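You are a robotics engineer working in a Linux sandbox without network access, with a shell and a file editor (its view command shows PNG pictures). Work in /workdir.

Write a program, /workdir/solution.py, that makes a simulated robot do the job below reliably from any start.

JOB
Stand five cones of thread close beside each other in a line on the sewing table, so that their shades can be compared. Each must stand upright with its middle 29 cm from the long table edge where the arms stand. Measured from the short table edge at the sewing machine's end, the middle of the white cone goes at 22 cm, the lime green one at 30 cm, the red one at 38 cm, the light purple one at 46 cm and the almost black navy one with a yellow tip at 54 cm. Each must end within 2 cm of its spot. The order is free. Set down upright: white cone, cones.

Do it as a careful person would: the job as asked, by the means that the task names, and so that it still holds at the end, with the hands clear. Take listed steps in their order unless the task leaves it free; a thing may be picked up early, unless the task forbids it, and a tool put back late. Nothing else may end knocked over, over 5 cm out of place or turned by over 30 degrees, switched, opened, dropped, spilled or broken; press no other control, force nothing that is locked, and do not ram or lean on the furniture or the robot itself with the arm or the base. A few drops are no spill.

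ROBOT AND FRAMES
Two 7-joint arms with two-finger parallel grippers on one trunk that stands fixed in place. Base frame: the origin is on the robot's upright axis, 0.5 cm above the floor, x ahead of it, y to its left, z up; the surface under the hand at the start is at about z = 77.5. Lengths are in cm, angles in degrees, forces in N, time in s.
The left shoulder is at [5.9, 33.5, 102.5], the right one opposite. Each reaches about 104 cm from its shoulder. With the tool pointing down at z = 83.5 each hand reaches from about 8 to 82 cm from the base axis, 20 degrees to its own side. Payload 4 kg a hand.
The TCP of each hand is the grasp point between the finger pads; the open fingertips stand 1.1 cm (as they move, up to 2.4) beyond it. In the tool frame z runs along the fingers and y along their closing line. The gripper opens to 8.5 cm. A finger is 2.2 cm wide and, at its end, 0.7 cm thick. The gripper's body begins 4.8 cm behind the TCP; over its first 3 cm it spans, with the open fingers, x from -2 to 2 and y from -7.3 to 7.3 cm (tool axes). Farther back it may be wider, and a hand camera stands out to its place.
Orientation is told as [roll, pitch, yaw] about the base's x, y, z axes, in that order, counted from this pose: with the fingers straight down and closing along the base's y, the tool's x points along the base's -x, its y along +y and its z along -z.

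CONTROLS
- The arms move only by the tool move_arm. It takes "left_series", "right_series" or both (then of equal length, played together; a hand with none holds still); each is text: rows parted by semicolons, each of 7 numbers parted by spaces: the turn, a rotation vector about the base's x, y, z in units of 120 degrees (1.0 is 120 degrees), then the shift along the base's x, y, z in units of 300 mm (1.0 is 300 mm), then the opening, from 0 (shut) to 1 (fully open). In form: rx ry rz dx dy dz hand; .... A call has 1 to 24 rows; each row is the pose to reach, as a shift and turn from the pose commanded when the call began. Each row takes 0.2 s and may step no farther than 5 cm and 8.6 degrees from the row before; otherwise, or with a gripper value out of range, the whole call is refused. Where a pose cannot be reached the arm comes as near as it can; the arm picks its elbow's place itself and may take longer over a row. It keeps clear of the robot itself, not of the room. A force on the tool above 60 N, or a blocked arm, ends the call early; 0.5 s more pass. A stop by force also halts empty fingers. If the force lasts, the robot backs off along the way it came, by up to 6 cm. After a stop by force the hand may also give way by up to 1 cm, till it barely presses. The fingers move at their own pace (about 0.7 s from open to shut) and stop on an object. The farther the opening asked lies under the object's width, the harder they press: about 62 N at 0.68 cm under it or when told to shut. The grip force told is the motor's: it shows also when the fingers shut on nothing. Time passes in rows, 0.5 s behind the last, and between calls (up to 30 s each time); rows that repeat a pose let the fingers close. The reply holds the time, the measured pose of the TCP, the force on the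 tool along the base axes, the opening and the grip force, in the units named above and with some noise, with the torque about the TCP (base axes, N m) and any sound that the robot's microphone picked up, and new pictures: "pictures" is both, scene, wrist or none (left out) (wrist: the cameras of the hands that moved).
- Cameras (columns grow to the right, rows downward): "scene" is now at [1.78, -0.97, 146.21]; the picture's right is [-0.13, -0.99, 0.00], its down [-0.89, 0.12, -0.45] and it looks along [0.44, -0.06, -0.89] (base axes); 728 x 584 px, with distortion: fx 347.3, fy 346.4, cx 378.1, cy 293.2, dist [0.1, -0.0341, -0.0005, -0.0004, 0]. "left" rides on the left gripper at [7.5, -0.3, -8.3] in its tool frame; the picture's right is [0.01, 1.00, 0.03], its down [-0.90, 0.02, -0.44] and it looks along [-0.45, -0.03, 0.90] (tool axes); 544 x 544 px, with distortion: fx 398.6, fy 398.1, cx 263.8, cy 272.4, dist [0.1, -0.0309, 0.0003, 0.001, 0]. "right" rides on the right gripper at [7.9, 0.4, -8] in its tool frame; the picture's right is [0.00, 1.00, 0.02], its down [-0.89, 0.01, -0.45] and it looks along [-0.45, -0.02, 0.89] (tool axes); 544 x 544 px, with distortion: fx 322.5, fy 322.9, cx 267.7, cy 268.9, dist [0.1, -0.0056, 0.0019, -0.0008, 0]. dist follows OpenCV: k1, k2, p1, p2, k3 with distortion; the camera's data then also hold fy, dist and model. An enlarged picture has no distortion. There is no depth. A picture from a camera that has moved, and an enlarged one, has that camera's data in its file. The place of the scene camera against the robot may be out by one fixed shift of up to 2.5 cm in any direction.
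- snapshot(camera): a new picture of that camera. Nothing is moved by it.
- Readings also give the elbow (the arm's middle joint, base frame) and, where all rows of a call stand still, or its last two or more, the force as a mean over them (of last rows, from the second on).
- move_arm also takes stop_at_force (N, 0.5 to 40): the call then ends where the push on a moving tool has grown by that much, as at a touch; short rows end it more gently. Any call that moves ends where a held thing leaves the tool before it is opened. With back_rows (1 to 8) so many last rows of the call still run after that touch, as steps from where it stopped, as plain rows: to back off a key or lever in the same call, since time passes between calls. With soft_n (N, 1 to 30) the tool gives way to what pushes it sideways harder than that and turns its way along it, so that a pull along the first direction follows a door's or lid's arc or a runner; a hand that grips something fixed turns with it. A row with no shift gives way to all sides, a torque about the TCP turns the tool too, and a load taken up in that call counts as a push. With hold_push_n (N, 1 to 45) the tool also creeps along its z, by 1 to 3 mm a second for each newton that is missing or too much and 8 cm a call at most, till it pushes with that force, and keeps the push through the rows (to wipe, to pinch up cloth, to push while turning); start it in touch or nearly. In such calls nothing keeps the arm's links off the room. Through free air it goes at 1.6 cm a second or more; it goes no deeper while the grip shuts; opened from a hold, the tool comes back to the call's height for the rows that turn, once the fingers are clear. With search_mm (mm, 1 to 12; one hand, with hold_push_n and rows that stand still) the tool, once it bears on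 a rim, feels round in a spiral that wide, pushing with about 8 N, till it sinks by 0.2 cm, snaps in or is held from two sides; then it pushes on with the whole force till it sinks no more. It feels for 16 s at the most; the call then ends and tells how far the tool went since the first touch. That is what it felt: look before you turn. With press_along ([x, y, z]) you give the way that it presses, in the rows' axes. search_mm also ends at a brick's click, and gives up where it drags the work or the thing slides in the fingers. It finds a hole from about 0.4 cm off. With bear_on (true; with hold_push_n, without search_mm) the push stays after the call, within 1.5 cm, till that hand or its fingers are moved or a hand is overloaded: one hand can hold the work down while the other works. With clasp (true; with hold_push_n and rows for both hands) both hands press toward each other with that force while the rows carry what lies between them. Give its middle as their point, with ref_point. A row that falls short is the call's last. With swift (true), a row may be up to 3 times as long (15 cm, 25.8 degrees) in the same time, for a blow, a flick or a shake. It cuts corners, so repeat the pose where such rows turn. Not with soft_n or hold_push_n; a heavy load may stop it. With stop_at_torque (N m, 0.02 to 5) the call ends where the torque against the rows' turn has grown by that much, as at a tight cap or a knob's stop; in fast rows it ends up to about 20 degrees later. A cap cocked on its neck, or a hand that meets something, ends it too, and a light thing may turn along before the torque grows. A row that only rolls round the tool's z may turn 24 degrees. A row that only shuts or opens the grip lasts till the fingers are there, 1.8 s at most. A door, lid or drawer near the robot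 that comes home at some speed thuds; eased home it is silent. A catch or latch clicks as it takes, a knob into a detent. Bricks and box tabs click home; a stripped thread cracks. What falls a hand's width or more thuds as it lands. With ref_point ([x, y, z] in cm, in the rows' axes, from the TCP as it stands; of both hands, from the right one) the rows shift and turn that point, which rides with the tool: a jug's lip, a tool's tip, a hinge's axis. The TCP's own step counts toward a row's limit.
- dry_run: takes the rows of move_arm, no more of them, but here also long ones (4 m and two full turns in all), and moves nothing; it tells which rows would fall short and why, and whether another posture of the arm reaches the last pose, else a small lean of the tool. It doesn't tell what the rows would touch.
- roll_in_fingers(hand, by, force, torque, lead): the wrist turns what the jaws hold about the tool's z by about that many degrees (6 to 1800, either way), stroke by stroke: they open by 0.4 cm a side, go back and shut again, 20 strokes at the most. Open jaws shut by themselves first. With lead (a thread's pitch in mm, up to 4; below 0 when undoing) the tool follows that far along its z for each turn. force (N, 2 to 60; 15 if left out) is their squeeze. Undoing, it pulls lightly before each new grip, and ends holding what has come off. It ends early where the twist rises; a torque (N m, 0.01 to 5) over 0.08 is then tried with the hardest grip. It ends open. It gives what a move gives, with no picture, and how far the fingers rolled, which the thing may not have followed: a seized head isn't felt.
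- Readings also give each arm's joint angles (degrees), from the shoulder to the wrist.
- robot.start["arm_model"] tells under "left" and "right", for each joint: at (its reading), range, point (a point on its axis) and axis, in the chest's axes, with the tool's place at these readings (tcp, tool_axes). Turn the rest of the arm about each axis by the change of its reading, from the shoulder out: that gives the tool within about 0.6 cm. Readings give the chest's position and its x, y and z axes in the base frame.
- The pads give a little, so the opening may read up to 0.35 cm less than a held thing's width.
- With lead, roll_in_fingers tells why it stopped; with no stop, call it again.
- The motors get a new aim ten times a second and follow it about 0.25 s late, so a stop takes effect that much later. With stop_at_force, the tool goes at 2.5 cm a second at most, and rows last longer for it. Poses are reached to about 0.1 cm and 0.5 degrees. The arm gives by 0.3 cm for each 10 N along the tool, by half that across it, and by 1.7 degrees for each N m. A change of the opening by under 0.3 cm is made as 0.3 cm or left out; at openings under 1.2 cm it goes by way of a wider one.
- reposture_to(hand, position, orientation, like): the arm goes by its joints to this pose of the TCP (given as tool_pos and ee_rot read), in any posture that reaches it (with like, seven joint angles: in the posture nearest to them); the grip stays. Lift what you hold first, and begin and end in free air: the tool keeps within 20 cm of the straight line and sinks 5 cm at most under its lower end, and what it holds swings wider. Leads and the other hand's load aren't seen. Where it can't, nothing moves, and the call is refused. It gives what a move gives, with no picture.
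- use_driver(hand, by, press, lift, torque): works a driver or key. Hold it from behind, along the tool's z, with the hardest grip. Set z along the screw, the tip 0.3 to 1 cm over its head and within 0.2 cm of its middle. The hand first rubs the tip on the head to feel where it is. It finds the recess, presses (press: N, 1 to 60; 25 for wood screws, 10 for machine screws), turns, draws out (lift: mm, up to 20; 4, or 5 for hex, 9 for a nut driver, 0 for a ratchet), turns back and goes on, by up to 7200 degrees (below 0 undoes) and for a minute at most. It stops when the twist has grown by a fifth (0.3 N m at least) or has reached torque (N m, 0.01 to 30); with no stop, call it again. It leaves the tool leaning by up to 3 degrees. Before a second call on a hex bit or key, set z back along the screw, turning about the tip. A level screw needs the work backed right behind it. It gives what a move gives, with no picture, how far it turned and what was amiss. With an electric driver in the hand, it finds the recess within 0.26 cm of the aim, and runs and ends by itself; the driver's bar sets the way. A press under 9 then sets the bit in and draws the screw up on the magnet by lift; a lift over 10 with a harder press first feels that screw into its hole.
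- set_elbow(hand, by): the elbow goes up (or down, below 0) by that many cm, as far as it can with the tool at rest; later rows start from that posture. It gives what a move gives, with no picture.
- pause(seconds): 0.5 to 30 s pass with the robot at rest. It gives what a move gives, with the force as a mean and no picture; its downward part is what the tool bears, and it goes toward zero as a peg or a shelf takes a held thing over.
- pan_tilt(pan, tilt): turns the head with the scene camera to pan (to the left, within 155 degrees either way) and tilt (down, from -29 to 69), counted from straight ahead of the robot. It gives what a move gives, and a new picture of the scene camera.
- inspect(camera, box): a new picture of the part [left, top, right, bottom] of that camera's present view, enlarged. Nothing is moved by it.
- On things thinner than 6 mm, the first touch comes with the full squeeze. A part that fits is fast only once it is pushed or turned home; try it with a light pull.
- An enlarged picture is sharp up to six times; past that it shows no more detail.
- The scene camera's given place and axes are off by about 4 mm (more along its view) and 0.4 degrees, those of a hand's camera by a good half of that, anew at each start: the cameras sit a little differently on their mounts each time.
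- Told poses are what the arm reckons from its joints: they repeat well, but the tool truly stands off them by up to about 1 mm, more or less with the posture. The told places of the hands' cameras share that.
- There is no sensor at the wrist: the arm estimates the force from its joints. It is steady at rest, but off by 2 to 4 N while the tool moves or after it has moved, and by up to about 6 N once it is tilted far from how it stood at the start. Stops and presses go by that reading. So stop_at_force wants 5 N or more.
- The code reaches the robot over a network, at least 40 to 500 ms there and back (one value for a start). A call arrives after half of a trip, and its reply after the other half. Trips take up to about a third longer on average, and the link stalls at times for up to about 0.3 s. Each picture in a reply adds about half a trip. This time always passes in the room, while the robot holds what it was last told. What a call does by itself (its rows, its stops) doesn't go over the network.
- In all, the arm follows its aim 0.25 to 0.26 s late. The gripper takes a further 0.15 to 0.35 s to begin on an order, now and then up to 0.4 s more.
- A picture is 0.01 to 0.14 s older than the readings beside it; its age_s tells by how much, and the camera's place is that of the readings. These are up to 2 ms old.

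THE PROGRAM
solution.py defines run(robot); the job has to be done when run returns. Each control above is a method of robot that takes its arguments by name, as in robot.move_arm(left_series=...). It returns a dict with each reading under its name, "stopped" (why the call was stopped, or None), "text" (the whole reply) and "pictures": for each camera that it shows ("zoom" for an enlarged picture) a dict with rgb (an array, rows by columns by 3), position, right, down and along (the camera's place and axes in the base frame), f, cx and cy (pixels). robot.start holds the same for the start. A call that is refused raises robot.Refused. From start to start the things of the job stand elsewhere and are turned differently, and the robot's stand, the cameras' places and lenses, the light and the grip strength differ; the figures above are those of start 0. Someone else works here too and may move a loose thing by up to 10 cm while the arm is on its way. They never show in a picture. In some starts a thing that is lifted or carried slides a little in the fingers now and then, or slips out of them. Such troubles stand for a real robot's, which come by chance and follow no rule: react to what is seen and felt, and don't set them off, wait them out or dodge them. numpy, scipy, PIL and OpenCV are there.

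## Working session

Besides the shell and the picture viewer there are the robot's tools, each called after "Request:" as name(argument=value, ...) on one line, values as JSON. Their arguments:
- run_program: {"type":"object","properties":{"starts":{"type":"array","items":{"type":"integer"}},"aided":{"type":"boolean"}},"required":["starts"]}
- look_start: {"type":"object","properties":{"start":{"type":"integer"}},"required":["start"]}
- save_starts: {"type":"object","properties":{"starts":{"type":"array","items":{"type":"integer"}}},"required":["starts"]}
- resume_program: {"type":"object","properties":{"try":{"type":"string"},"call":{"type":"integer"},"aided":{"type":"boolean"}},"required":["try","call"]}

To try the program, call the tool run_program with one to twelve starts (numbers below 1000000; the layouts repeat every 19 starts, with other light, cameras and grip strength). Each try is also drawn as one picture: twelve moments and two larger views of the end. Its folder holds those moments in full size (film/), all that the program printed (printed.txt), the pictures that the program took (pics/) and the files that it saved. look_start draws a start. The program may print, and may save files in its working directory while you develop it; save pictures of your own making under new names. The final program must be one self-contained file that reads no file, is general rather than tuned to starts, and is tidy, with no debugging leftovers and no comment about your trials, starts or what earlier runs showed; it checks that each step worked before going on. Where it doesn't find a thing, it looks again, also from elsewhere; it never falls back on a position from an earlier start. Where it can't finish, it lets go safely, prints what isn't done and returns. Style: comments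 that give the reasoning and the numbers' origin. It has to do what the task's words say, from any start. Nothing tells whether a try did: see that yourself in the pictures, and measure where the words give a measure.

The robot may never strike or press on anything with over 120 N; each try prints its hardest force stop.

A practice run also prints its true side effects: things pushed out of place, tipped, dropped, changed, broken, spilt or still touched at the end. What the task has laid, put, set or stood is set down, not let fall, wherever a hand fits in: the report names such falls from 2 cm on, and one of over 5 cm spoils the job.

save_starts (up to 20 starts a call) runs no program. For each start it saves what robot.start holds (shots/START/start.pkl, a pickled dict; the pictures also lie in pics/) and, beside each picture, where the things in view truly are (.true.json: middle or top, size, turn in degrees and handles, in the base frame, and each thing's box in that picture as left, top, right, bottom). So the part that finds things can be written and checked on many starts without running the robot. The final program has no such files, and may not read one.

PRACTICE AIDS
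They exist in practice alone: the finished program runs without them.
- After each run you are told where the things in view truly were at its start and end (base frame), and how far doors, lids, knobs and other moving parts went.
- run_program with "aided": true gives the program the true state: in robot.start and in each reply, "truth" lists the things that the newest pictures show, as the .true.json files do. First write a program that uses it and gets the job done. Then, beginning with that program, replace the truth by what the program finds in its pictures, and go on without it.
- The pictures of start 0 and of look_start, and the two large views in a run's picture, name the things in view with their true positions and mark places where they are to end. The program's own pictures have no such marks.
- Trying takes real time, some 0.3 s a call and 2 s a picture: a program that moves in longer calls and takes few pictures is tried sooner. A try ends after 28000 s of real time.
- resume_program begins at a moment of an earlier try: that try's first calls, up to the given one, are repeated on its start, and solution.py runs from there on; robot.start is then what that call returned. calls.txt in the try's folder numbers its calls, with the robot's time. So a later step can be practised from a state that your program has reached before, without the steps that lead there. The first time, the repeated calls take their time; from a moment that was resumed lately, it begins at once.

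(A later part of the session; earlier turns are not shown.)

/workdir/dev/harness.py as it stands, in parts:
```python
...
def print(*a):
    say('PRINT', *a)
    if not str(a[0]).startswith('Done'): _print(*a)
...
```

Request:
run_program(starts=[51011,51112,51213,51314,51415,51516,51617,51718,51819])

```text
start 51011: the program ran to its end; ended at 237 s after 251 calls; force stops 0; side effects: none; picture: runs/017_start51011/film.png
truly, at the start (base frame, cm): cone of thread middle [41.4, 27.3, 83.5], turned 93.0 degrees; table behind the tape measure top [58.1, 6.2, 77.8], turned 93.0 degrees; cone of thread middle [42.9, 1.3, 83.4], turned 93.0 degrees; cone of thread middle [41.1, 14.2, 83.5], turned 93.0 degrees; cone of thread middle [52.7, -33.4, 83.5], turned -15.0 degrees; cone of thread middle [38.2, -23.5, 83.4], turned 171.0 degrees; lower satin facing middle [61.7, 34.3, 77.8], its own corners [[69.1, 26.2, 77.8], [68.1, 43.2, 77.8], [54.2, 42.4, 77.8], [55.2, 25.4, 77.8]], 100% lying open; upper satin facing middle [61.7, 34.5, 77.9], its own corners [[68.5, 26.8, 77.9], [67.5, 42.9, 77.9], [54.8, 42.2, 77.9], [55.7, 26.0, 77.9]], 100% lying open; lid middle [82.3, 16.2, 97.6], turned 93.0 degrees; water bottle middle [82.3, 16.2, 87.9], turned 93.0 degrees; dark trimming middle [77.8, 16.0, 77.8], its own corners [[78.6, 14.9, 77.9], [77.9, 17.6, 77.8], [76.8, 16.4, 77.8], [76.8, 15.2, 77.9]], 100% lying open; glitter trimming middle [82.5, 21.9, 77.9], its own corners [[83.8, 19.2, 77.8], [85.6, 23.3, 77.8], [79.9, 23.8, 77.8], [79.9, 20.9, 77.8]], 100% lying open; tape measure middle [77.8, 2.8, 78.3], its own corners [[98.8, -21.1, 78.1], [84.5, 11.8, 77.8], [84.3, 11.9, 79.7], [97.7, -22.7, 77.9]], 79% lying open; white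 paper slip middle [86.2, 31.9, 77.8], its own corners [[94.5, 27.9, 77.8], [92.5, 39.0, 77.8], [77.6, 37.1, 77.8], [80.4, 23.8, 78.1]], 100% lying open
truly, at the end (base frame, cm): cone of thread middle [55.7, 22.4, 83.5], turned 97.0 degrees; table behind the tape measure top [58.1, 6.2, 77.8], turned 93.0 degrees; cone of thread middle [56.2, 14.5, 83.4], turned 94.0 degrees; cone of thread middle [56.6, 6.4, 83.5], turned 93.0 degrees; cone of thread middle [57.2, -2.0, 83.5], turned -14.0 degrees; cone of thread middle [57.7, -10.1, 83.4], turned 170.0 degrees; upper satin facing middle [61.7, 34.5, 77.9], its own corners [[68.5, 26.8, 77.9], [67.5, 42.9, 77.9], [54.8, 42.2, 77.9], [55.7, 26.0, 77.9]], 100% lying open; lower satin facing middle [61.7, 34.3, 77.8], its own corners [[69.1, 26.2, 77.8], [68.1, 43.2, 77.8], [54.2, 42.4, 77.8], [55.2, 25.4, 77.8]], 100% lying open
Done: the white cone stands 0.3 cm from its spot.
Done: the lime green cone stands 0.6 cm from its spot.
Done: the red cone stands 0.3 cm from its spot.
Done: the light purple cone stands 0.2 cm from its spot.
Done: the navy cone stands 0.3 cm from its spot.

start 51112: the program ran to its end; ended at 253 s after 241 calls; force stops 0; side effects: none; picture: runs/017_start51112/film.png
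truly, at the start (base frame, cm): cone of thread middle [36.2, 28.8, 84.5], turned 93.0 degrees; table behind the tape measure top [52.9, 7.7, 78.8], turned 93.0 degrees; cone of thread middle [37.6, 2.9, 84.4], turned 93.0 degrees; cone of thread middle [35.9, 15.8, 84.5], turned 93.0 degrees; cone of thread middle [53.5, -26.9, 84.5], turned 83.0 degrees; cone of thread middle [48.9, -12.8, 84.4], turned -19.0 degrees; upper satin facing middle [56.5, 36.0, 78.8], its own corners [[63.3, 28.2, 78.8], [62.3, 44.4, 78.8], [49.6, 43.7, 78.8], [50.5, 27.6, 78.8]], 100% lying open; lower satin facing middle [56.5, 35.8, 78.8], its own corners [[63.9, 27.7, 78.8], [62.9, 44.7, 78.8], [49.0, 43.9, 78.8], [50.0, 27.0, 78.8]], 100% lying open; lid middle [77.1, 17.7, 98.6], turned 93.0 degrees; water bottle middle [77.1, 17.7, 88.9], turned 93.0 degrees; dark trimming middle [72.6, 17.5, 78.8], its own corners [[73.3, 16.4, 78.8], [72.6, 19.0, 78.8], [71.6, 17.9, 78.8], [71.6, 16.6, 78.8]], 100% lying open; black crepe offcut middle [61.8, -41.2, 78.8], its own corners [[72.4, -40.1, 78.8], [69.4, -34.0, 78.8], [57.1, -31.0, 78.8], [54.5, -54.7, 78.8]], 100% lying open; glitter trimming middle [77.3, 23.4, 78.9], its own corners [[78.6, 20.7, 78.8], [80.3, 24.7, 78.8], [74.7, 25.3, 78.8], [74.7, 22.3, 78.8]], 100% lying open; glitter sleeve piece middle [73.5, -31.9, 78.9], its own corners [[88.6, -57.4, 79.0], [85.7, -35.3, 78.8], [58.6, -15.0, 78.9], [58.2, -30.5, 79.0]], 100% lying open; white paper slip middle [81.0, 33.4, 78.8], its own corners [[89.3, 29.3, 78.8], [87.3, 40.4, 78.8], [72.4, 38.5, 78.8], [75.2, 25.3, 79.0]], 100% lying open
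truly, at the end (base frame, cm): cone of thread middle [50.5, 24.1, 84.5], turned 93.0 degrees; cone of thread middle [51.0, 15.9, 84.4], turned 93.0 degrees; cone of thread middle [51.5, 8.1, 84.5], turned 89.0 degrees; cone of thread middle [51.9, 0.0, 84.5], turned 83.0 degrees; cone of thread middle [52.4, -7.8, 84.4], turned -20.0 degrees; lid middle [77.1, 17.7, 98.6], turned 93.0 degrees; upper satin facing middle [56.5, 36.0, 78.8], its own corners [[63.3, 28.2, 78.8], [62.3, 44.4, 78.8], [49.6, 43.7, 78.8], [50.5, 27.6, 78.8]], 100% lying open; lower satin facing middle [56.5, 35.8, 78.8], its own corners [[63.9, 27.7, 78.8], [62.9, 44.7, 78.8], [49.0, 43.9, 78.8], [50.0, 27.0, 78.8]], 100% lying open; black crepe offcut middle [61.8, -41.2, 78.8], its own corners [[72.4, -40.1, 78.8], [69.4, -34.0, 78.8], [57.1, -31.0, 78.8], [54.5, -54.7, 78.8]], 100% lying open
Done: the white cone stands 0.1 cm from its spot.
Done: the lime green cone stands 0.2 cm from its spot.
Done: the red cone stands 0.3 cm from its spot.
Done: the light purple cone stands 0.2 cm from its spot.
Done: the navy cone stands 0.2 cm from its spot.

start 51213: the program ran to its end; ended at 277 s after 287 calls; force stops 0; side effects: none; picture: runs/017_start51213/film.png
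truly, at the start (base frame, cm): cone of thread middle [40.9, 22.9, 83.0], turned 91.0 degrees; table behind the tape measure top [56.6, 1.1, 77.3], turned 91.0 degrees; cone of thread middle [41.2, -3.1, 82.9], turned 91.0 degrees; cone of thread middle [40.0, 9.9, 83.0], turned 91.0 degrees; cone of thread middle [49.2, -26.9, 83.0], turned 105.0 degrees; cone of thread middle [29.6, -20.4, 82.9], turned 105.0 degrees; upper satin facing middle [61.5, 29.2, 77.4], its own corners [[68.0, 21.1, 77.4], [67.7, 37.3, 77.4], [55.0, 37.2, 77.4], [55.2, 21.0, 77.4]], 100% lying open; lower satin facing middle [61.5, 29.0, 77.3], its own corners [[68.5, 20.5, 77.3], [68.3, 37.5, 77.3], [54.4, 37.4, 77.3], [54.6, 20.4, 77.3]], 100% lying open; lid middle [81.3, 9.9, 97.1], turned 91.0 degrees; tape measure middle [76.1, -3.3, 77.8], its own corners [[95.9, -28.2, 77.6], [83.3, 5.5, 77.3], [83.0, 5.5, 79.2], [94.8, -29.7, 77.4]], 79% lying open; water bottle middle [81.3, 9.9, 87.4], turned 91.0 degrees; dark trimming middle [76.7, 9.9, 77.3], its own corners [[77.5, 8.8, 77.4], [76.9, 11.5, 77.3], [75.8, 10.4, 77.3], [75.7, 9.1, 77.4]], 100% lying open; glitter sleeve piece middle [75.6, -39.4, 77.5], its own corners [[89.5, -65.6, 77.6], [87.6, -43.4, 77.4], [61.4, -21.9, 77.4], [60.3, -37.4, 77.5]], 100% lying open; glitter edged snippet middle [80.3, -31.2, 77.3], its own corners [[80.7, -34.2, 77.3], [82.9, -30.2, 77.3], [77.7, -30.5, 77.3], [78.8, -33.6, 77.3]], 100% lying open; black crepe offcut middle [63.4, -48.2, 77.3], its own corners [[74.1, -47.5, 77.3], [71.3, -41.4, 77.3], [59.1, -37.8, 77.3], [55.5, -61.4, 77.3]], 100% lying open; glitter trimming middle [81.8, 15.6, 77.4], its own corners [[82.9, 12.9, 77.3], [84.8, 16.9, 77.3], [79.2, 17.7, 77.3], [79.1,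 14.7, 77.3]], 100% lying open
truly, at the end (base frame, cm): cone of thread middle [55.0, 17.3, 83.0], turned 90.0 degrees; table behind the tape measure top [56.6, 1.1, 77.3], turned 91.0 degrees; cone of thread middle [55.2, 9.4, 82.9], turned 91.0 degrees; cone of thread middle [55.1, 1.4, 83.0], turned 91.0 degrees; cone of thread middle [55.3, -6.4, 83.0], turned 105.0 degrees; cone of thread middle [55.5, -14.5, 82.9], turned 105.0 degrees; upper satin facing middle [61.5, 29.2, 77.4], its own corners [[68.0, 21.1, 77.4], [67.7, 37.3, 77.4], [55.0, 37.2, 77.4], [55.2, 21.0, 77.4]], 100% lying open; lower satin facing middle [61.5, 29.0, 77.3], its own corners [[68.5, 20.5, 77.3], [68.3, 37.5, 77.3], [54.4, 37.4, 77.3], [54.6, 20.4, 77.3]], 100% lying open
Looking again: the navy cone slipped in the fingers
Looking again: the navy cone slipped in the fingers
Done: the white cone stands 0.1 cm from its spot.
Done: the lime green cone stands 0.1 cm from its spot.
Done: the red cone stands 0.1 cm from its spot.
Done: the light purple cone stands 0.1 cm from its spot.
Done: the navy cone stands 0.1 cm from its spot.

start 51314: the program ran to its end; ended at 245 s after 247 calls; force stops 0; side effects: none; picture: runs/017_start51314/film.png
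truly, at the start (base frame, cm): cone of thread middle [41.6, 24.9, 83.4], turned 88.0 degrees; table behind the tape measure top [56.4, 2.4, 77.7], turned 88.0 degrees; cone of thread middle [40.8, -1.1, 83.3], turned 88.0 degrees; cone of thread middle [40.2, 12.0, 83.4], turned 88.0 degrees; cone of thread middle [49.4, -33.2, 83.4], turned -180.0 degrees; cone of thread middle [36.0, -25.2, 83.3], turned 79.0 degrees; lower satin facing middle [62.5, 30.1, 77.7], its own corners [[69.1, 21.4, 77.7], [69.7, 38.4, 77.7], [55.8, 38.8, 77.7], [55.2, 21.9, 77.7]], 100% lying open; upper satin facing middle [62.5, 30.3, 77.8], its own corners [[68.6, 22.0, 77.8], [69.1, 38.2, 77.8], [56.3, 38.6, 77.8], [55.8, 22.4, 77.8]], 100% lying open; lid middle [81.4, 10.2, 97.5], turned 88.0 degrees; water bottle middle [81.4, 10.2, 87.8], turned 88.0 degrees; dark trimming middle [76.9, 10.4, 77.7], its own corners [[77.6, 9.3, 77.7], [77.1, 12.0, 77.7], [75.9, 10.9, 77.7], [75.9, 9.7, 77.7]], 100% lying open; glitter trimming middle [82.2, 15.9, 77.8], its own corners [[83.2, 13.1, 77.7], [85.3, 17.0, 77.7], [79.7, 18.0, 77.7], [79.5, 15.1, 77.7]], 100% lying open; tape measure middle [75.7, -2.8, 78.2], its own corners [[94.4, -28.5, 78.0], [83.2, 5.7, 77.7], [83.0, 5.8, 79.6], [93.3, -29.9, 77.8]], 79% lying open; white paper slip middle [86.7, 25.5, 77.7], its own corners [[94.6, 20.7, 77.7], [93.6, 32.0, 77.7], [78.6, 31.4, 77.7], [80.2, 18.0, 77.9]], 100% lying open
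truly, at the end (base frame, cm): cone of thread middle [55.6, 19.1, 83.4], turned 89.0 degrees; table behind the tape measure top [56.4, 2.4, 77.7], turned 88.0 degrees; cone of thread middle [55.5, 11.0, 83.3], turned 89.0 degrees; cone of thread middle [55.3, 3.0, 83.4], turned 88.0 degrees; cone of thread middle [55.0, -5.3, 83.4], turned -179.0 degrees; cone of thread middle [54.8, -13.4, 83.3], turned 79.0 degrees; upper satin facing middle [62.5, 30.3, 77.8], its own corners [[68.6, 22.0, 77.8], [69.1, 38.2, 77.8], [56.3, 38.6, 77.8], [55.8, 22.4, 77.8]], 100% lying open; lower satin facing middle [62.5, 30.1, 77.7], its own corners [[69.1, 21.4, 77.7], [69.7, 38.4, 77.7], [55.8, 38.8, 77.7], [55.2, 21.9, 77.7]], 100% lying open
Done: the white cone stands 0.3 cm from its spot.
Done: the lime green cone stands 0.1 cm from its spot.
Done: the red cone stands 0.2 cm from its spot.
Done: the light purple cone stands 0.3 cm from its spot.
Done: the navy cone stands 0.4 cm from its spot.

start 51415: the program ran to its end; ended at 281 s after 254 calls; force stops 0; side effects: none; picture: runs/017_start51415/film.png
truly, at the start (base frame, cm): cone of thread middle [40.7, 28.5, 83.7], turned 93.0 degrees; table behind the tape measure top [57.4, 7.4, 78.0], turned 93.0 degrees; cone of thread middle [42.1, 2.6, 83.6], turned 93.0 degrees; cone of thread middle [40.4, 15.5, 83.7], turned 93.0 degrees; cone of thread middle [49.1, -12.7, 83.7], turned -71.0 degrees; cone of thread middle [33.7, -6.5, 83.6], turned 161.0 degrees; upper satin facing middle [61.0, 35.7, 78.1], its own corners [[67.8, 27.9, 78.1], [66.9, 44.1, 78.1], [54.1, 43.4, 78.1], [55.0, 27.3, 78.1]], 100% lying open; lower satin facing middle [61.0, 35.5, 78.0], its own corners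 [[68.4, 27.4, 78.0], [67.4, 44.4, 78.0], [53.6, 43.6, 78.0], [54.5, 26.7, 78.0]], 100% lying open; lid middle [81.6, 17.4, 97.8], turned 93.0 degrees; water bottle middle [81.6, 17.4, 88.1], turned 93.0 degrees; dark trimming middle [77.1, 17.2, 78.1], its own corners [[77.8, 16.1, 78.1], [77.2, 18.7, 78.1], [76.1, 17.6, 78.0], [76.1, 16.3, 78.1]], 100% lying open; glitter trimming middle [81.8, 23.1, 78.1], its own corners [[83.1, 20.4, 78.0], [84.9, 24.4, 78.0], [79.2, 25.0, 78.1], [79.2, 22.0, 78.0]], 100% lying open; white paper slip middle [85.5, 33.1, 78.0], its own corners [[93.8, 29.0, 78.0], [91.8, 40.1, 78.0], [76.9, 38.2, 78.0], [79.7, 25.0, 78.3]], 100% lying open; phone middle [88.2, 40.6, 79.0], turned 94.0 degrees; phone wallet case middle [87.9, 41.4, 78.3], turned 94.0 degrees
truly, at the end (base frame, cm): cone of thread middle [55.4, 23.5, 83.7], turned 93.0 degrees; table behind the tape measure top [57.4, 7.4, 78.0], turned 93.0 degrees; cone of thread middle [55.8, 15.7, 83.6], turned 93.0 degrees; cone of thread middle [56.4, 7.4, 83.7], turned 93.0 degrees; cone of thread middle [56.9, -1.2, 83.7], turned -71.0 degrees; cone of thread middle [57.1, -9.0, 83.6], turned 161.0 degrees; upper satin facing middle [61.0, 35.7, 78.1], its own corners [[67.8, 27.9, 78.1], [66.9, 44.1, 78.1], [54.1, 43.4, 78.1], [55.0, 27.3, 78.1]], 100% lying open; lower satin facing middle [61.0, 35.5, 78.0], its own corners [[68.4, 27.4, 78.0], [67.4, 44.4, 78.0], [53.6, 43.6, 78.0], [54.5, 26.7, 78.0]], 100% lying open
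Looking again: the red cone slipped in the fingers
Done: the white cone stands 0.1 cm from its spot.
Done: the lime green cone stands 0.6 cm from its spot.
Done: the red cone stands 0.4 cm from its spot.
Done: the light purple cone stands 0.5 cm from its spot.
Done: the navy cone stands 0.1 cm from its spot.

start 51516: the program ran to its end; ended at 318 s after 249 calls; force stops 0; side effects: none; picture: runs/017_start51516/film.png
truly, at the start (base frame, cm): cone of thread middle [46.0, 22.2, 84.6], turned 83.0 degrees; table behind the tape measure top [58.7, -1.5, 78.9], turned 83.0 degrees; cone of thread middle [42.9, -3.6, 84.5], turned 83.0 degrees; cone of thread middle [43.4, 9.4, 84.6], turned 83.0 degrees; cone of thread middle [42.3, -37.2, 84.6], turned 152.0 degrees; cone of thread middle [32.6, -18.6, 84.5], turned -154.0 degrees; lower satin facing middle [67.3, 25.5, 78.9], its own corners [[73.1, 16.2, 78.9], [75.1, 33.1, 78.9], [61.3, 34.8, 78.9], [59.3, 17.9, 78.9]], 100% lying open; upper satin facing middle [67.2, 25.7, 79.0], its own corners [[72.6, 16.9, 79.0], [74.5, 33.0, 79.0], [61.9, 34.5, 79.0], [59.9, 18.4, 79.0]], 100% lying open; lid middle [84.3, 4.0, 98.7], turned 83.0 degrees; water bottle middle [84.3, 4.0, 89.0], turned 83.0 degrees; dark trimming middle [79.8, 4.6, 78.9], its own corners [[80.4, 3.4, 78.9], [80.2, 6.1, 78.9], [78.9, 5.2, 78.9], [78.7, 4.0, 78.9]], 100% lying open; black crepe offcut middle [59.0, -51.3, 78.9], its own corners [[69.7, -52.0, 78.9], [67.7, -45.5, 78.9], [56.1, -40.4, 78.9], [49.4, -63.3, 78.9]], 100% lying open; glitter sleeve piece middle [72.2, -44.1, 79.0], its own corners [[82.5, -71.9, 79.2], [83.5, -49.6, 79.0], [60.4, -24.9, 79.0], [57.3, -40.1, 79.1]], 100% lying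 open; glitter trimming middle [85.6, 9.6, 79.0], its own corners [[86.3, 6.7, 78.9], [88.8, 10.4, 78.9], [83.3, 12.0, 78.9], [82.8, 9.1, 78.9]], 100% lying open; tape measure middle [77.5, -8.4, 79.4], its own corners [[93.9, -35.7, 79.2], [85.7, -0.7, 78.9], [85.5, -0.6, 80.8], [92.5, -37.0, 79.0]], 79% lying open; glitter edged snippet middle [78.0, -36.7, 78.9], its own corners [[78.0, -39.7, 78.9], [80.7, -36.0, 78.9], [75.5, -35.6, 78.9], [76.1, -38.8, 78.9]], 100% lying open
truly, at the end (base frame, cm): cone of thread middle [59.4, 14.8, 84.6], turned 84.0 degrees; table behind the tape measure top [58.7, -1.5, 78.9], turned 83.0 degrees; cone of thread middle [58.4, 6.8, 84.5], turned 83.0 degrees; cone of thread middle [57.4, -1.2, 84.6], turned 83.0 degrees; cone of thread middle [56.4, -9.0, 84.6], turned 153.0 degrees; cone of thread middle [55.6, -16.9, 84.5], turned -154.0 degrees
Done: the white cone stands 0.3 cm from its spot.
Done: the lime green cone stands 0.3 cm from its spot.
Done: the red cone stands 0.3 cm from its spot.
Done: the light purple cone stands 0.2 cm from its spot.
Done: the navy cone stands 0.2 cm from its spot.

start 51617: the program ran to its end; ended at 259 s after 274 calls; force stops 0; side effects: none; picture: runs/017_start51617/film.png
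truly, at the start (base frame, cm): cone of thread middle [42.6, 17.2, 83.4], turned 86.0 degrees; table behind the tape measure top [56.5, -5.9, 77.7], turned 86.0 degrees; cone of thread middle [40.7, -8.8, 83.3], turned 86.0 degrees; cone of thread middle [40.6, 4.3, 83.4], turned 86.0 degrees; cone of thread middle [42.9, -43.4, 83.4], turned 98.0 degrees; cone of thread middle [32.5, -31.6, 83.3], turned 54.0 degrees; lower satin facing middle [63.6, 21.5, 77.7], its own corners [[69.9, 12.5, 77.7], [71.1, 29.5, 77.7], [57.2, 30.5, 77.7], [56.0, 13.6, 77.7]], 100% lying open; upper satin facing middle [63.6, 21.7, 77.7], its own corners [[69.4, 13.2, 77.7], [70.5, 29.3, 77.7], [57.8, 30.3, 77.7], [56.6, 14.1, 77.7]], 100% lying open; lid middle [81.7, 0.9, 97.5], turned 86.0 degrees; black crepe offcut middle [59.2, -55.5, 77.7], its own corners [[69.9, -55.8, 77.7], [67.6, -49.4, 77.7], [55.8, -44.8, 77.7], [50.2, -68.0, 77.7]], 100% lying open; glitter sleeve piece middle [72.0, -47.7, 77.8], its own corners [[83.7, -75.0, 77.9], [83.6, -52.7, 77.7], [59.3, -29.2, 77.8], [57.0, -44.5, 77.9]], 100% lying open; glitter edged snippet middle [77.4, -40.0, 77.7], its own corners [[77.6, -43.0, 77.7], [80.1, -39.2, 77.7], [74.9, -39.1, 77.7], [75.7, -42.2, 77.7]], 100% lying open; tape measure middle [75.5, -11.8, 78.2], its own corners [[93.2, -38.2, 78.0], [83.4, -3.7, 77.7], [83.1, -3.6, 79.6], [92.0, -39.7, 77.8]], 79% lying open; water bottle middle [81.7, 0.9, 87.8], turned 86.0 degrees; dark trimming middle [77.2, 1.3, 77.7], its own corners [[77.8, 0.1, 77.7], [77.5, 2.8, 77.7], [76.3, 1.8, 77.7], [76.2, 0.6, 77.7]], 100% lying open
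truly, at the end (base frame, cm): cone of thread middle [56.3, 10.4, 83.4], turned 86.0 degrees; table behind the tape measure top [56.5, -5.9, 77.7], turned 86.0 degrees; cone of thread middle [55.6, 2.5, 83.3], turned 86.0 degrees; cone of thread middle [55.2, -5.6, 83.4], turned 86.0 degrees; cone of thread middle [54.5, -13.3, 83.4], turned 98.0 degrees; cone of thread middle [53.8, -21.5, 83.3], turned 51.0 degrees
Looking again: the navy cone slipped in the fingers
Done: the white cone stands 0.2 cm from its spot.
Done: the lime green cone stands 0.1 cm from its spot.
Done: the red cone stands 0.4 cm from its spot.
Done: the light purple cone stands 0.2 cm from its spot.
Done: the navy cone stands 0.3 cm from its spot.

start 51718: the program ran to its end; ended at 230 s after 245 calls; force stops 0; side effects: none; picture: runs/017_start51718/film.png
truly, at the start (base frame, cm): cone of thread middle [41.4, 22.7, 83.3], turned 89.0 degrees; table behind the tape measure top [56.3, 0.3, 77.5], turned 89.0 degrees; cone of thread middle [40.7, -3.3, 83.2], turned 89.0 degrees; cone of thread middle [40.0, 9.7, 83.3], turned 89.0 degrees; cone of thread middle [42.7, -32.0, 83.3], turned -79.0 degrees; cone of thread middle [32.3, -12.9, 83.2], turned 169.0 degrees; upper satin facing middle [62.2, 28.1, 77.6], its own corners [[68.4, 19.9, 77.6], [68.7, 36.1, 77.6], [56.0, 36.4, 77.6], [55.6, 20.2, 77.6]], 100% lying open; lower satin facing middle [62.2, 28.0, 77.6], its own corners [[68.9, 19.3, 77.6], [69.3, 36.3, 77.6], [55.4, 36.7, 77.6], [55.0, 19.7, 77.6]], 100% lying open; lid middle [81.2, 8.2, 97.4], turned 89.0 degrees; black crepe offcut middle [61.2, -49.2, 77.6], its own corners [[71.9, -49.0, 77.6], [69.4, -42.7, 77.6], [57.4, -38.7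, 77.6], [52.9, -62.1, 77.6]], 100% lying open; glitter sleeve piece middle [73.7, -40.9, 77.7], its own corners [[86.7, -67.5, 77.8], [85.5, -45.3, 77.6], [60.2, -22.9, 77.6], [58.5, -38.3, 77.8]], 100% lying open; water bottle middle [81.2, 8.2, 87.7], turned 89.0 degrees; dark trimming middle [76.7, 8.4, 77.6], its own corners [[77.4, 7.2, 77.6], [76.9, 9.9, 77.6], [75.7, 8.8, 77.6], [75.7, 7.6, 77.6]], 100% lying open; glitter edged snippet middle [78.7, -32.9, 77.6], its own corners [[79.0, -35.9, 77.6], [81.4, -32.0, 77.6], [76.2, -32.1, 77.6], [77.1, -35.2, 77.6]], 100% lying open; glitter trimming middle [81.9, 13.9, 77.7], its own corners [[82.9, 11.1, 77.6], [85.1, 15.0, 77.6], [79.5, 16.0, 77.6], [79.2, 13.1, 77.6]], 100% lying open; tape measure middle [75.6, -4.8, 78.1], its own corners [[94.5, -30.4, 77.8], [83.1, 3.7, 77.6], [82.8, 3.8, 79.4], [93.3, -31.9, 77.7]], 79% lying open
truly, at the end (base frame, cm): cone of thread middle [55.4, 17.1, 83.3], turned 89.0 degrees; table behind the tape measure top [56.3, 0.3, 77.5], turned 89.0 degrees; cone of thread middle [55.2, 9.0, 83.2], turned 89.0 degrees; cone of thread middle [55.1, 0.9, 83.3], turned 89.0 degrees; cone of thread middle [54.8, -7.6, 83.3], turned -79.0 degrees; cone of thread middle [54.6, -15.4, 83.2], turned 168.0 degrees; upper satin facing middle [62.2, 28.1, 77.6], its own corners [[68.4, 19.9, 77.6], [68.7, 36.1, 77.6], [56.0, 36.4, 77.6], [55.6, 20.2, 77.6]], 100% lying open; lower satin facing middle [62.2, 28.0, 77.6], its own corners [[68.9, 19.3, 77.6], [69.3, 36.3, 77.6], [55.4, 36.7, 77.6], [55.0, 19.7, 77.6]], 100% lying open
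Done: the white cone stands 0.4 cm from its spot.
Done: the lime green cone stands 0.3 cm from its spot.
Done: the red cone stands 0.3 cm from its spot.
Done: the light purple cone stands 0.5 cm from its spot.
Done: the navy cone stands 0.3 cm from its spot.

start 51819: the program ran to its end; ended at 313 s after 239 calls; force stops 0; side effects: none; picture: runs/017_start51819/film.png
truly, at the start (base frame, cm): cone of thread middle [46.4, 20.4, 83.0], turned 83.0 degrees; table behind the tape measure top [59.2, -3.3, 77.2], turned 83.0 degrees; cone of thread middle [43.4, -5.5, 82.9], turned 83.0 degrees; cone of thread middle [43.9, 7.6, 83.0], turned 83.0 degrees; cone of thread middle [52.3, -27.9, 83.0], turned -152.0 degrees; cone of thread middle [41.3, -23.8, 82.9], turned 157.0 degrees; tape measure middle [78.0, -10.1, 77.8], its own corners [[94.5, -37.3, 77.6], [86.2, -2.3, 77.3], [86.0, -2.2, 79.2], [93.2, -38.6, 77.4]], 79% lying open; glitter sleeve piece middle [72.9, -45.8, 77.4], its own corners [[83.4, -73.5, 77.5], [84.3, -51.3, 77.3], [61.0, -26.7, 77.3], [58.0, -41.9, 77.5]], 100% lying open; black crepe offcut middle [59.7, -53.0, 77.3], its own corners [[70.4, -53.7, 77.3], [68.4, -47.2, 77.3], [56.8, -42.2, 77.3], [50.2, -65.1, 77.3]], 100% lying open; glitter edged snippet middle [78.6, -38.3, 77.3], its own corners [[78.6, -41.4, 77.3], [81.3, -37.6, 77.3], [76.1, -37.3, 77.3], [76.8, -40.4, 77.3]], 100% lying open; lower satin facing middle [67.6, 23.8, 77.3], its own corners [[73.5, 14.5, 77.3], [75.4, 31.4, 77.3], [61.6, 33.0, 77.3], [59.7, 16.2, 77.3]], 100% lying open; upper satin facing middle [67.6, 24.0, 77.3], its own corners [[73.0, 15.2, 77.3], [74.8, 31.3, 77.3], [62.2, 32.8, 77.3], [60.3, 16.7, 77.3]],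 100% lying open; lid middle [84.8, 2.4, 97.1], turned 83.0 degrees; water bottle middle [84.8, 2.4, 87.4], turned 83.0 degrees
truly, at the end (base frame, cm): cone of thread middle [59.8, 13.1, 83.0], turned 83.0 degrees; table behind the tape measure top [59.2, -3.3, 77.2], turned 83.0 degrees; cone of thread middle [59.0, 5.5, 82.9], turned 84.0 degrees; cone of thread middle [58.0, -2.9, 83.0], turned 83.0 degrees; cone of thread middle [57.2, -10.4, 83.0], turned -152.0 degrees; cone of thread middle [56.2, -18.4, 82.9], turned 157.0 degrees
Done: the white cone stands 0.2 cm from its spot.
Done: the lime green cone stands 0.2 cm from its spot.
Done: the red cone stands 0.2 cm from its spot.
Done: the light purple cone stands 0.3 cm from its spot.
Done: the navy cone stands 0.1 cm from its spot.
```

```bash
cd /workdir; cat > dev/err017.py <<'E'
import numpy as np
R={
51011:((58.1,6.2,77.8),93,[(55.7,22.4,83.5),(56.2,14.5,83.4),(56.6,6.4,83.5),(57.2,-2.0,83.5),(57.7,-10.1,83.4)]),
51112:((52.9,7.7,78.8),93,[(50.5,24.1,84.5),(51.0,15.9,84.4),(51.5,8.1,84.5),(51.9,0.0,84.5),(52.4,-7.8,84.4)]),
51213:((56.6,1.1,77.3),91,[(55.0,17.3,83.0),(55.2,9.4,82.9),(55.1,1.4,83.0),(55.3,-6.4,83.0),(55.5,-14.5,82.9)]),
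51314:((56.4,2.4,77.7),88,[(55.6,19.1,83.4),(55.5,11.0,83.3),(55.3,3.0,83.4),(55.0,-5.3,83.4),(54.8,-13.4,83.3)]),
51415:((57.4,7.4,78.0),93,[(55.4,23.5,83.7),(55.8,15.7,83.6),(56.4,7.4,83.7),(56.9,-1.2,83.7),(57.1,-9.0,83.6)]),
51516:((58.7,-1.5,78.9),83,[(59.4,14.8,84.6),(58.4,6.8,84.5),(57.4,-1.2,84.6),(56.4,-9.0,84.6),(55.6,-16.9,84.5)]),
51617:((56.5,-5.9,77.7),86,[(56.3,10.4,83.4),(55.6,2.5,83.3),(55.2,-5.6,83.4),(54.5,-13.3,83.4),(53.8,-21.5,83.3)]),
51718:((56.3,0.3,77.5),89,[(55.4,17.1,83.3),(55.2,9.0,83.2),(55.1,0.9,83.3),(54.8,-7.6,83.3),(54.6,-15.4,83.2)]),
51819:((59.2,-3.3,77.2),83,[(59.8,13.1,83.0),(59.0,5.5,82.9),(58.0,-2.9,83.0),(57.2,-10.4,83.0),(56.2,-18.4,82.9)]),
}
for s,(T,yaw,c) in R.items():
    a=np.radians(yaw-90); ex=np.array([np.cos(a),np.sin(a)]); ey=np.array([-ex[1],ex[0]])
    g=np.array([np.array(T[:2])-1.5*ex+(16-8*k)*ey for k in range(5)]); c=np.array(c)
    print(s,np.round(np.linalg.norm(c[:,:2]-g,axis=1),1),'height',np.round(c[:,2]-T[2],1))
E
python dev/err017.py
grep -c slipped runs/01[67]_start*/printed.txt; grep -h -v -e '^Done' -e slipped runs/01[67]_start*/printed.txt
for d in runs/01[67]_start*; do cmp -s $d/solution.py solution.py || echo differs $d; done
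python - <<'E'
from PIL import Image, ImageDraw
import glob
ds=sorted(glob.glob('/workdir/runs/01[67]_start*'))
W,H=400,260
m=Image.new('RGB',(4*W,5*H))
for i,d in enumerate(ds):
    im=Image.open(sorted(glob.glob(d+'/film/*'))[11]).convert('RGB') if False else Image.open(d+'/film.png').convert('RGB').crop((1030,420,1210,537))
    im=im.resize((W,H),Image.LANCZOS); ImageDraw.Draw(im).text((4,4),d[-5:],fill=(255,255,0))
    m.paste(im,((i%4)*W,(i//4)*H))
m.save('/workdir/dev/ends_mosaic.png')
E
ls runs/017_start51819/film
```

```text
51011 [0.3 0.4 0.3 0.2 0.4] height [5.7 5.6 5.7 5.7 5.6]
51112 [0.5 0.3 0.5 0.4 0.6] height [5.7 5.6 5.7 5.7 5.6]
51213 [0.3 0.4 0.3 0.5 0.4] height [5.7 5.6 5.7 5.7 5.6]
51314 [0.7 0.6 0.7 0.4 0.5] height [5.7 5.6 5.7 5.7 5.6]
51415 [0.4 0.5 0.5 0.8 0.5] height [5.7 5.6 5.7 5.7 5.6]
51516 [0.3 0.3 0.2 0.3 0.5] height [5.7 5.6 5.7 5.7 5.6]
51617 [0.3 0.3 0.3 0.5 0.3] height [5.7 5.6 5.7 5.7 5.6]
51718 [0.8 0.7 0.6 0.2 0.3] height [5.8 5.7 5.8 5.8 5.7]
51819 [0.4 0.7 0.4 0.8 0.7] height [5.8 5.7 5.8 5.8 5.7]
runs/016_start50001/printed.txt:0
runs/016_start50102/printed.txt:1
runs/016_start50203/printed.txt:0
runs/016_start50304/printed.txt:0
runs/016_start50405/printed.txt:0
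runs/016_start50506/printed.txt:1
runs/016_start50607/printed.txt:1
runs/016_start50708/printed.txt:0
runs/016_start50809/printed.txt:0
runs/016_start50910/printed.txt:0
runs/017_start51011/printed.txt:0
runs/017_start51112/printed.txt:0
runs/017_start51213/printed.txt:2
runs/017_start51314/printed.txt:0
runs/017_start51415/printed.txt:1
runs/017_start51516/printed.txt:0
runs/017_start51617/printed.txt:1
runs/017_start51718/printed.txt:0
runs/017_start51819/printed.txt:0
00_0s.png
01_20s.png
02_45s.png
03_65s.png
04_82s.png
05_100s.png
06_128s.png
07_154s.png
08_183s.png
09_214s.png
10_267s.png
11_313s.png
```

View /workdir/runs/017_start51213/film.png

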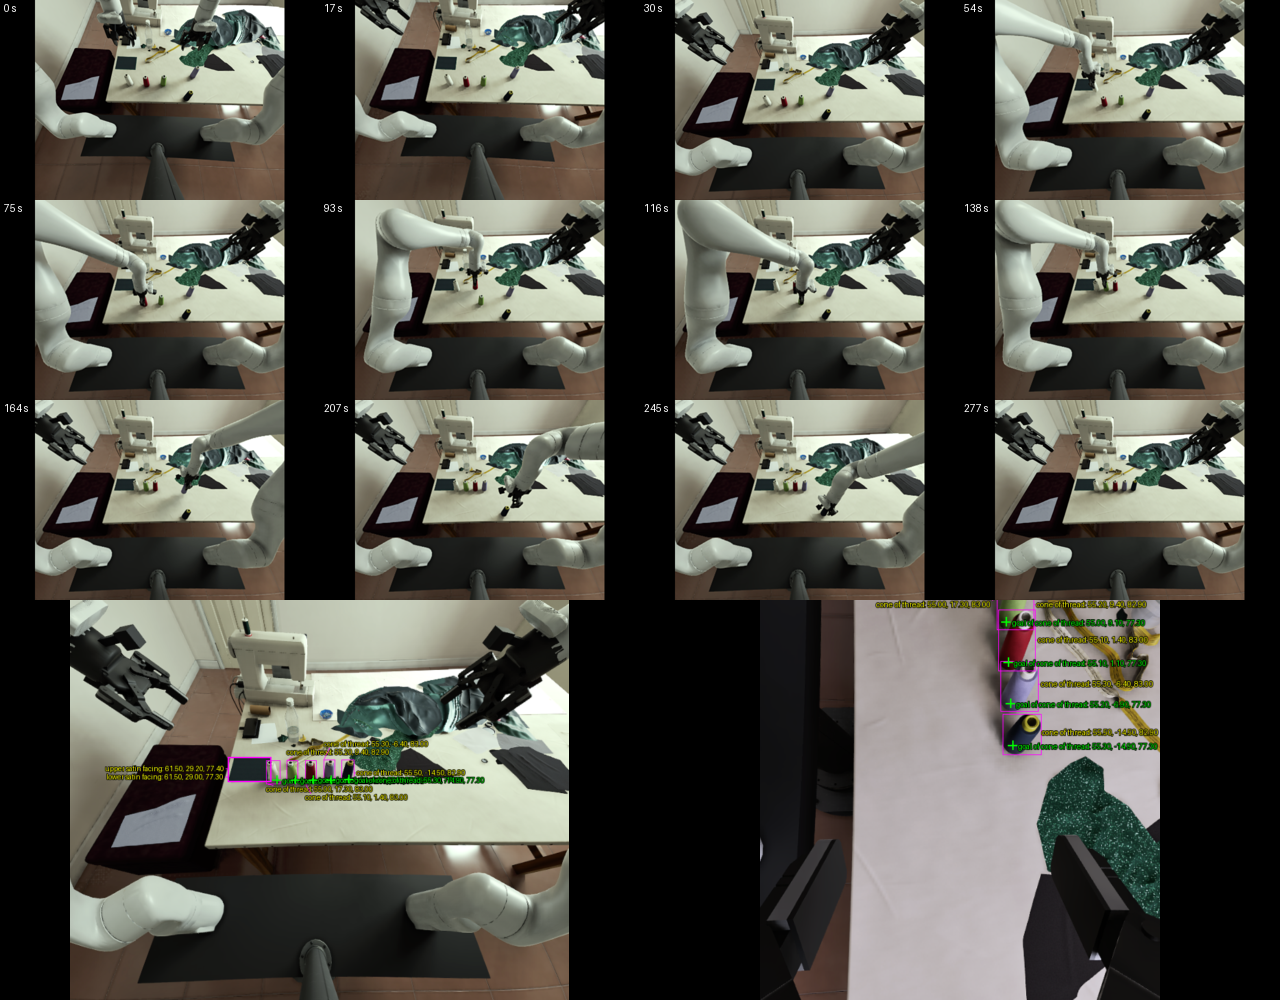

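```bash
cd /workdir; python - <<'E'
from PIL import Image, ImageDraw
import glob
ds=sorted(glob.glob('/workdir/runs/01[67]_start*'))
W,H=400,240
m=Image.new('RGB',(4*W,5*H))
for i,d in enumerate(ds):
    im=Image.open(sorted(glob.glob(d+'/film/*'))[11]).convert('RGB'); w,h=im.size
    im=im.crop((int(.29*w),int(.32*h),int(.66*w),int(.597*h))).resize((W,H),Image.LANCZOS); ImageDraw.Draw(im).text((4,H-14),d[-5:],fill=(255,0,0))
    m.paste(im,((i%4)*W,(i//4)*H))
m.save('/workdir/dev/ends_mosaic.png')
E
```

```text
(no output)
```

View /workdir/dev/ends_mosaic.png

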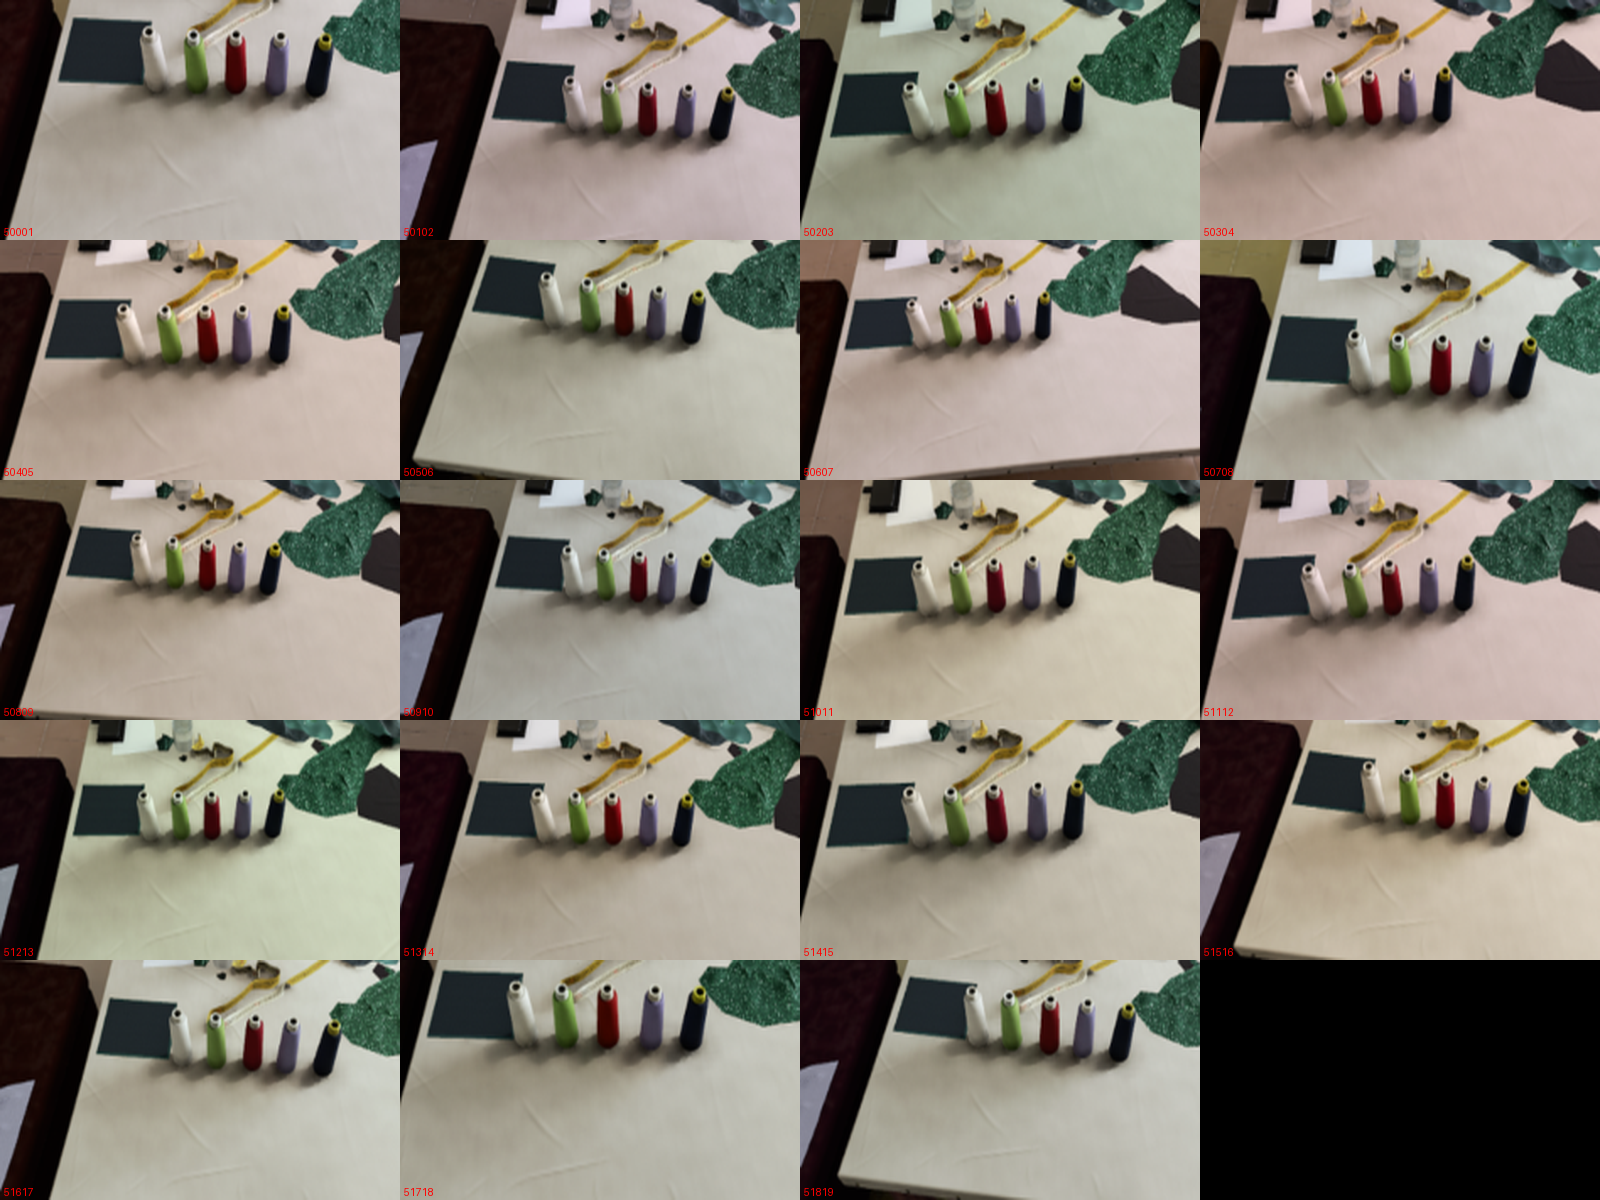

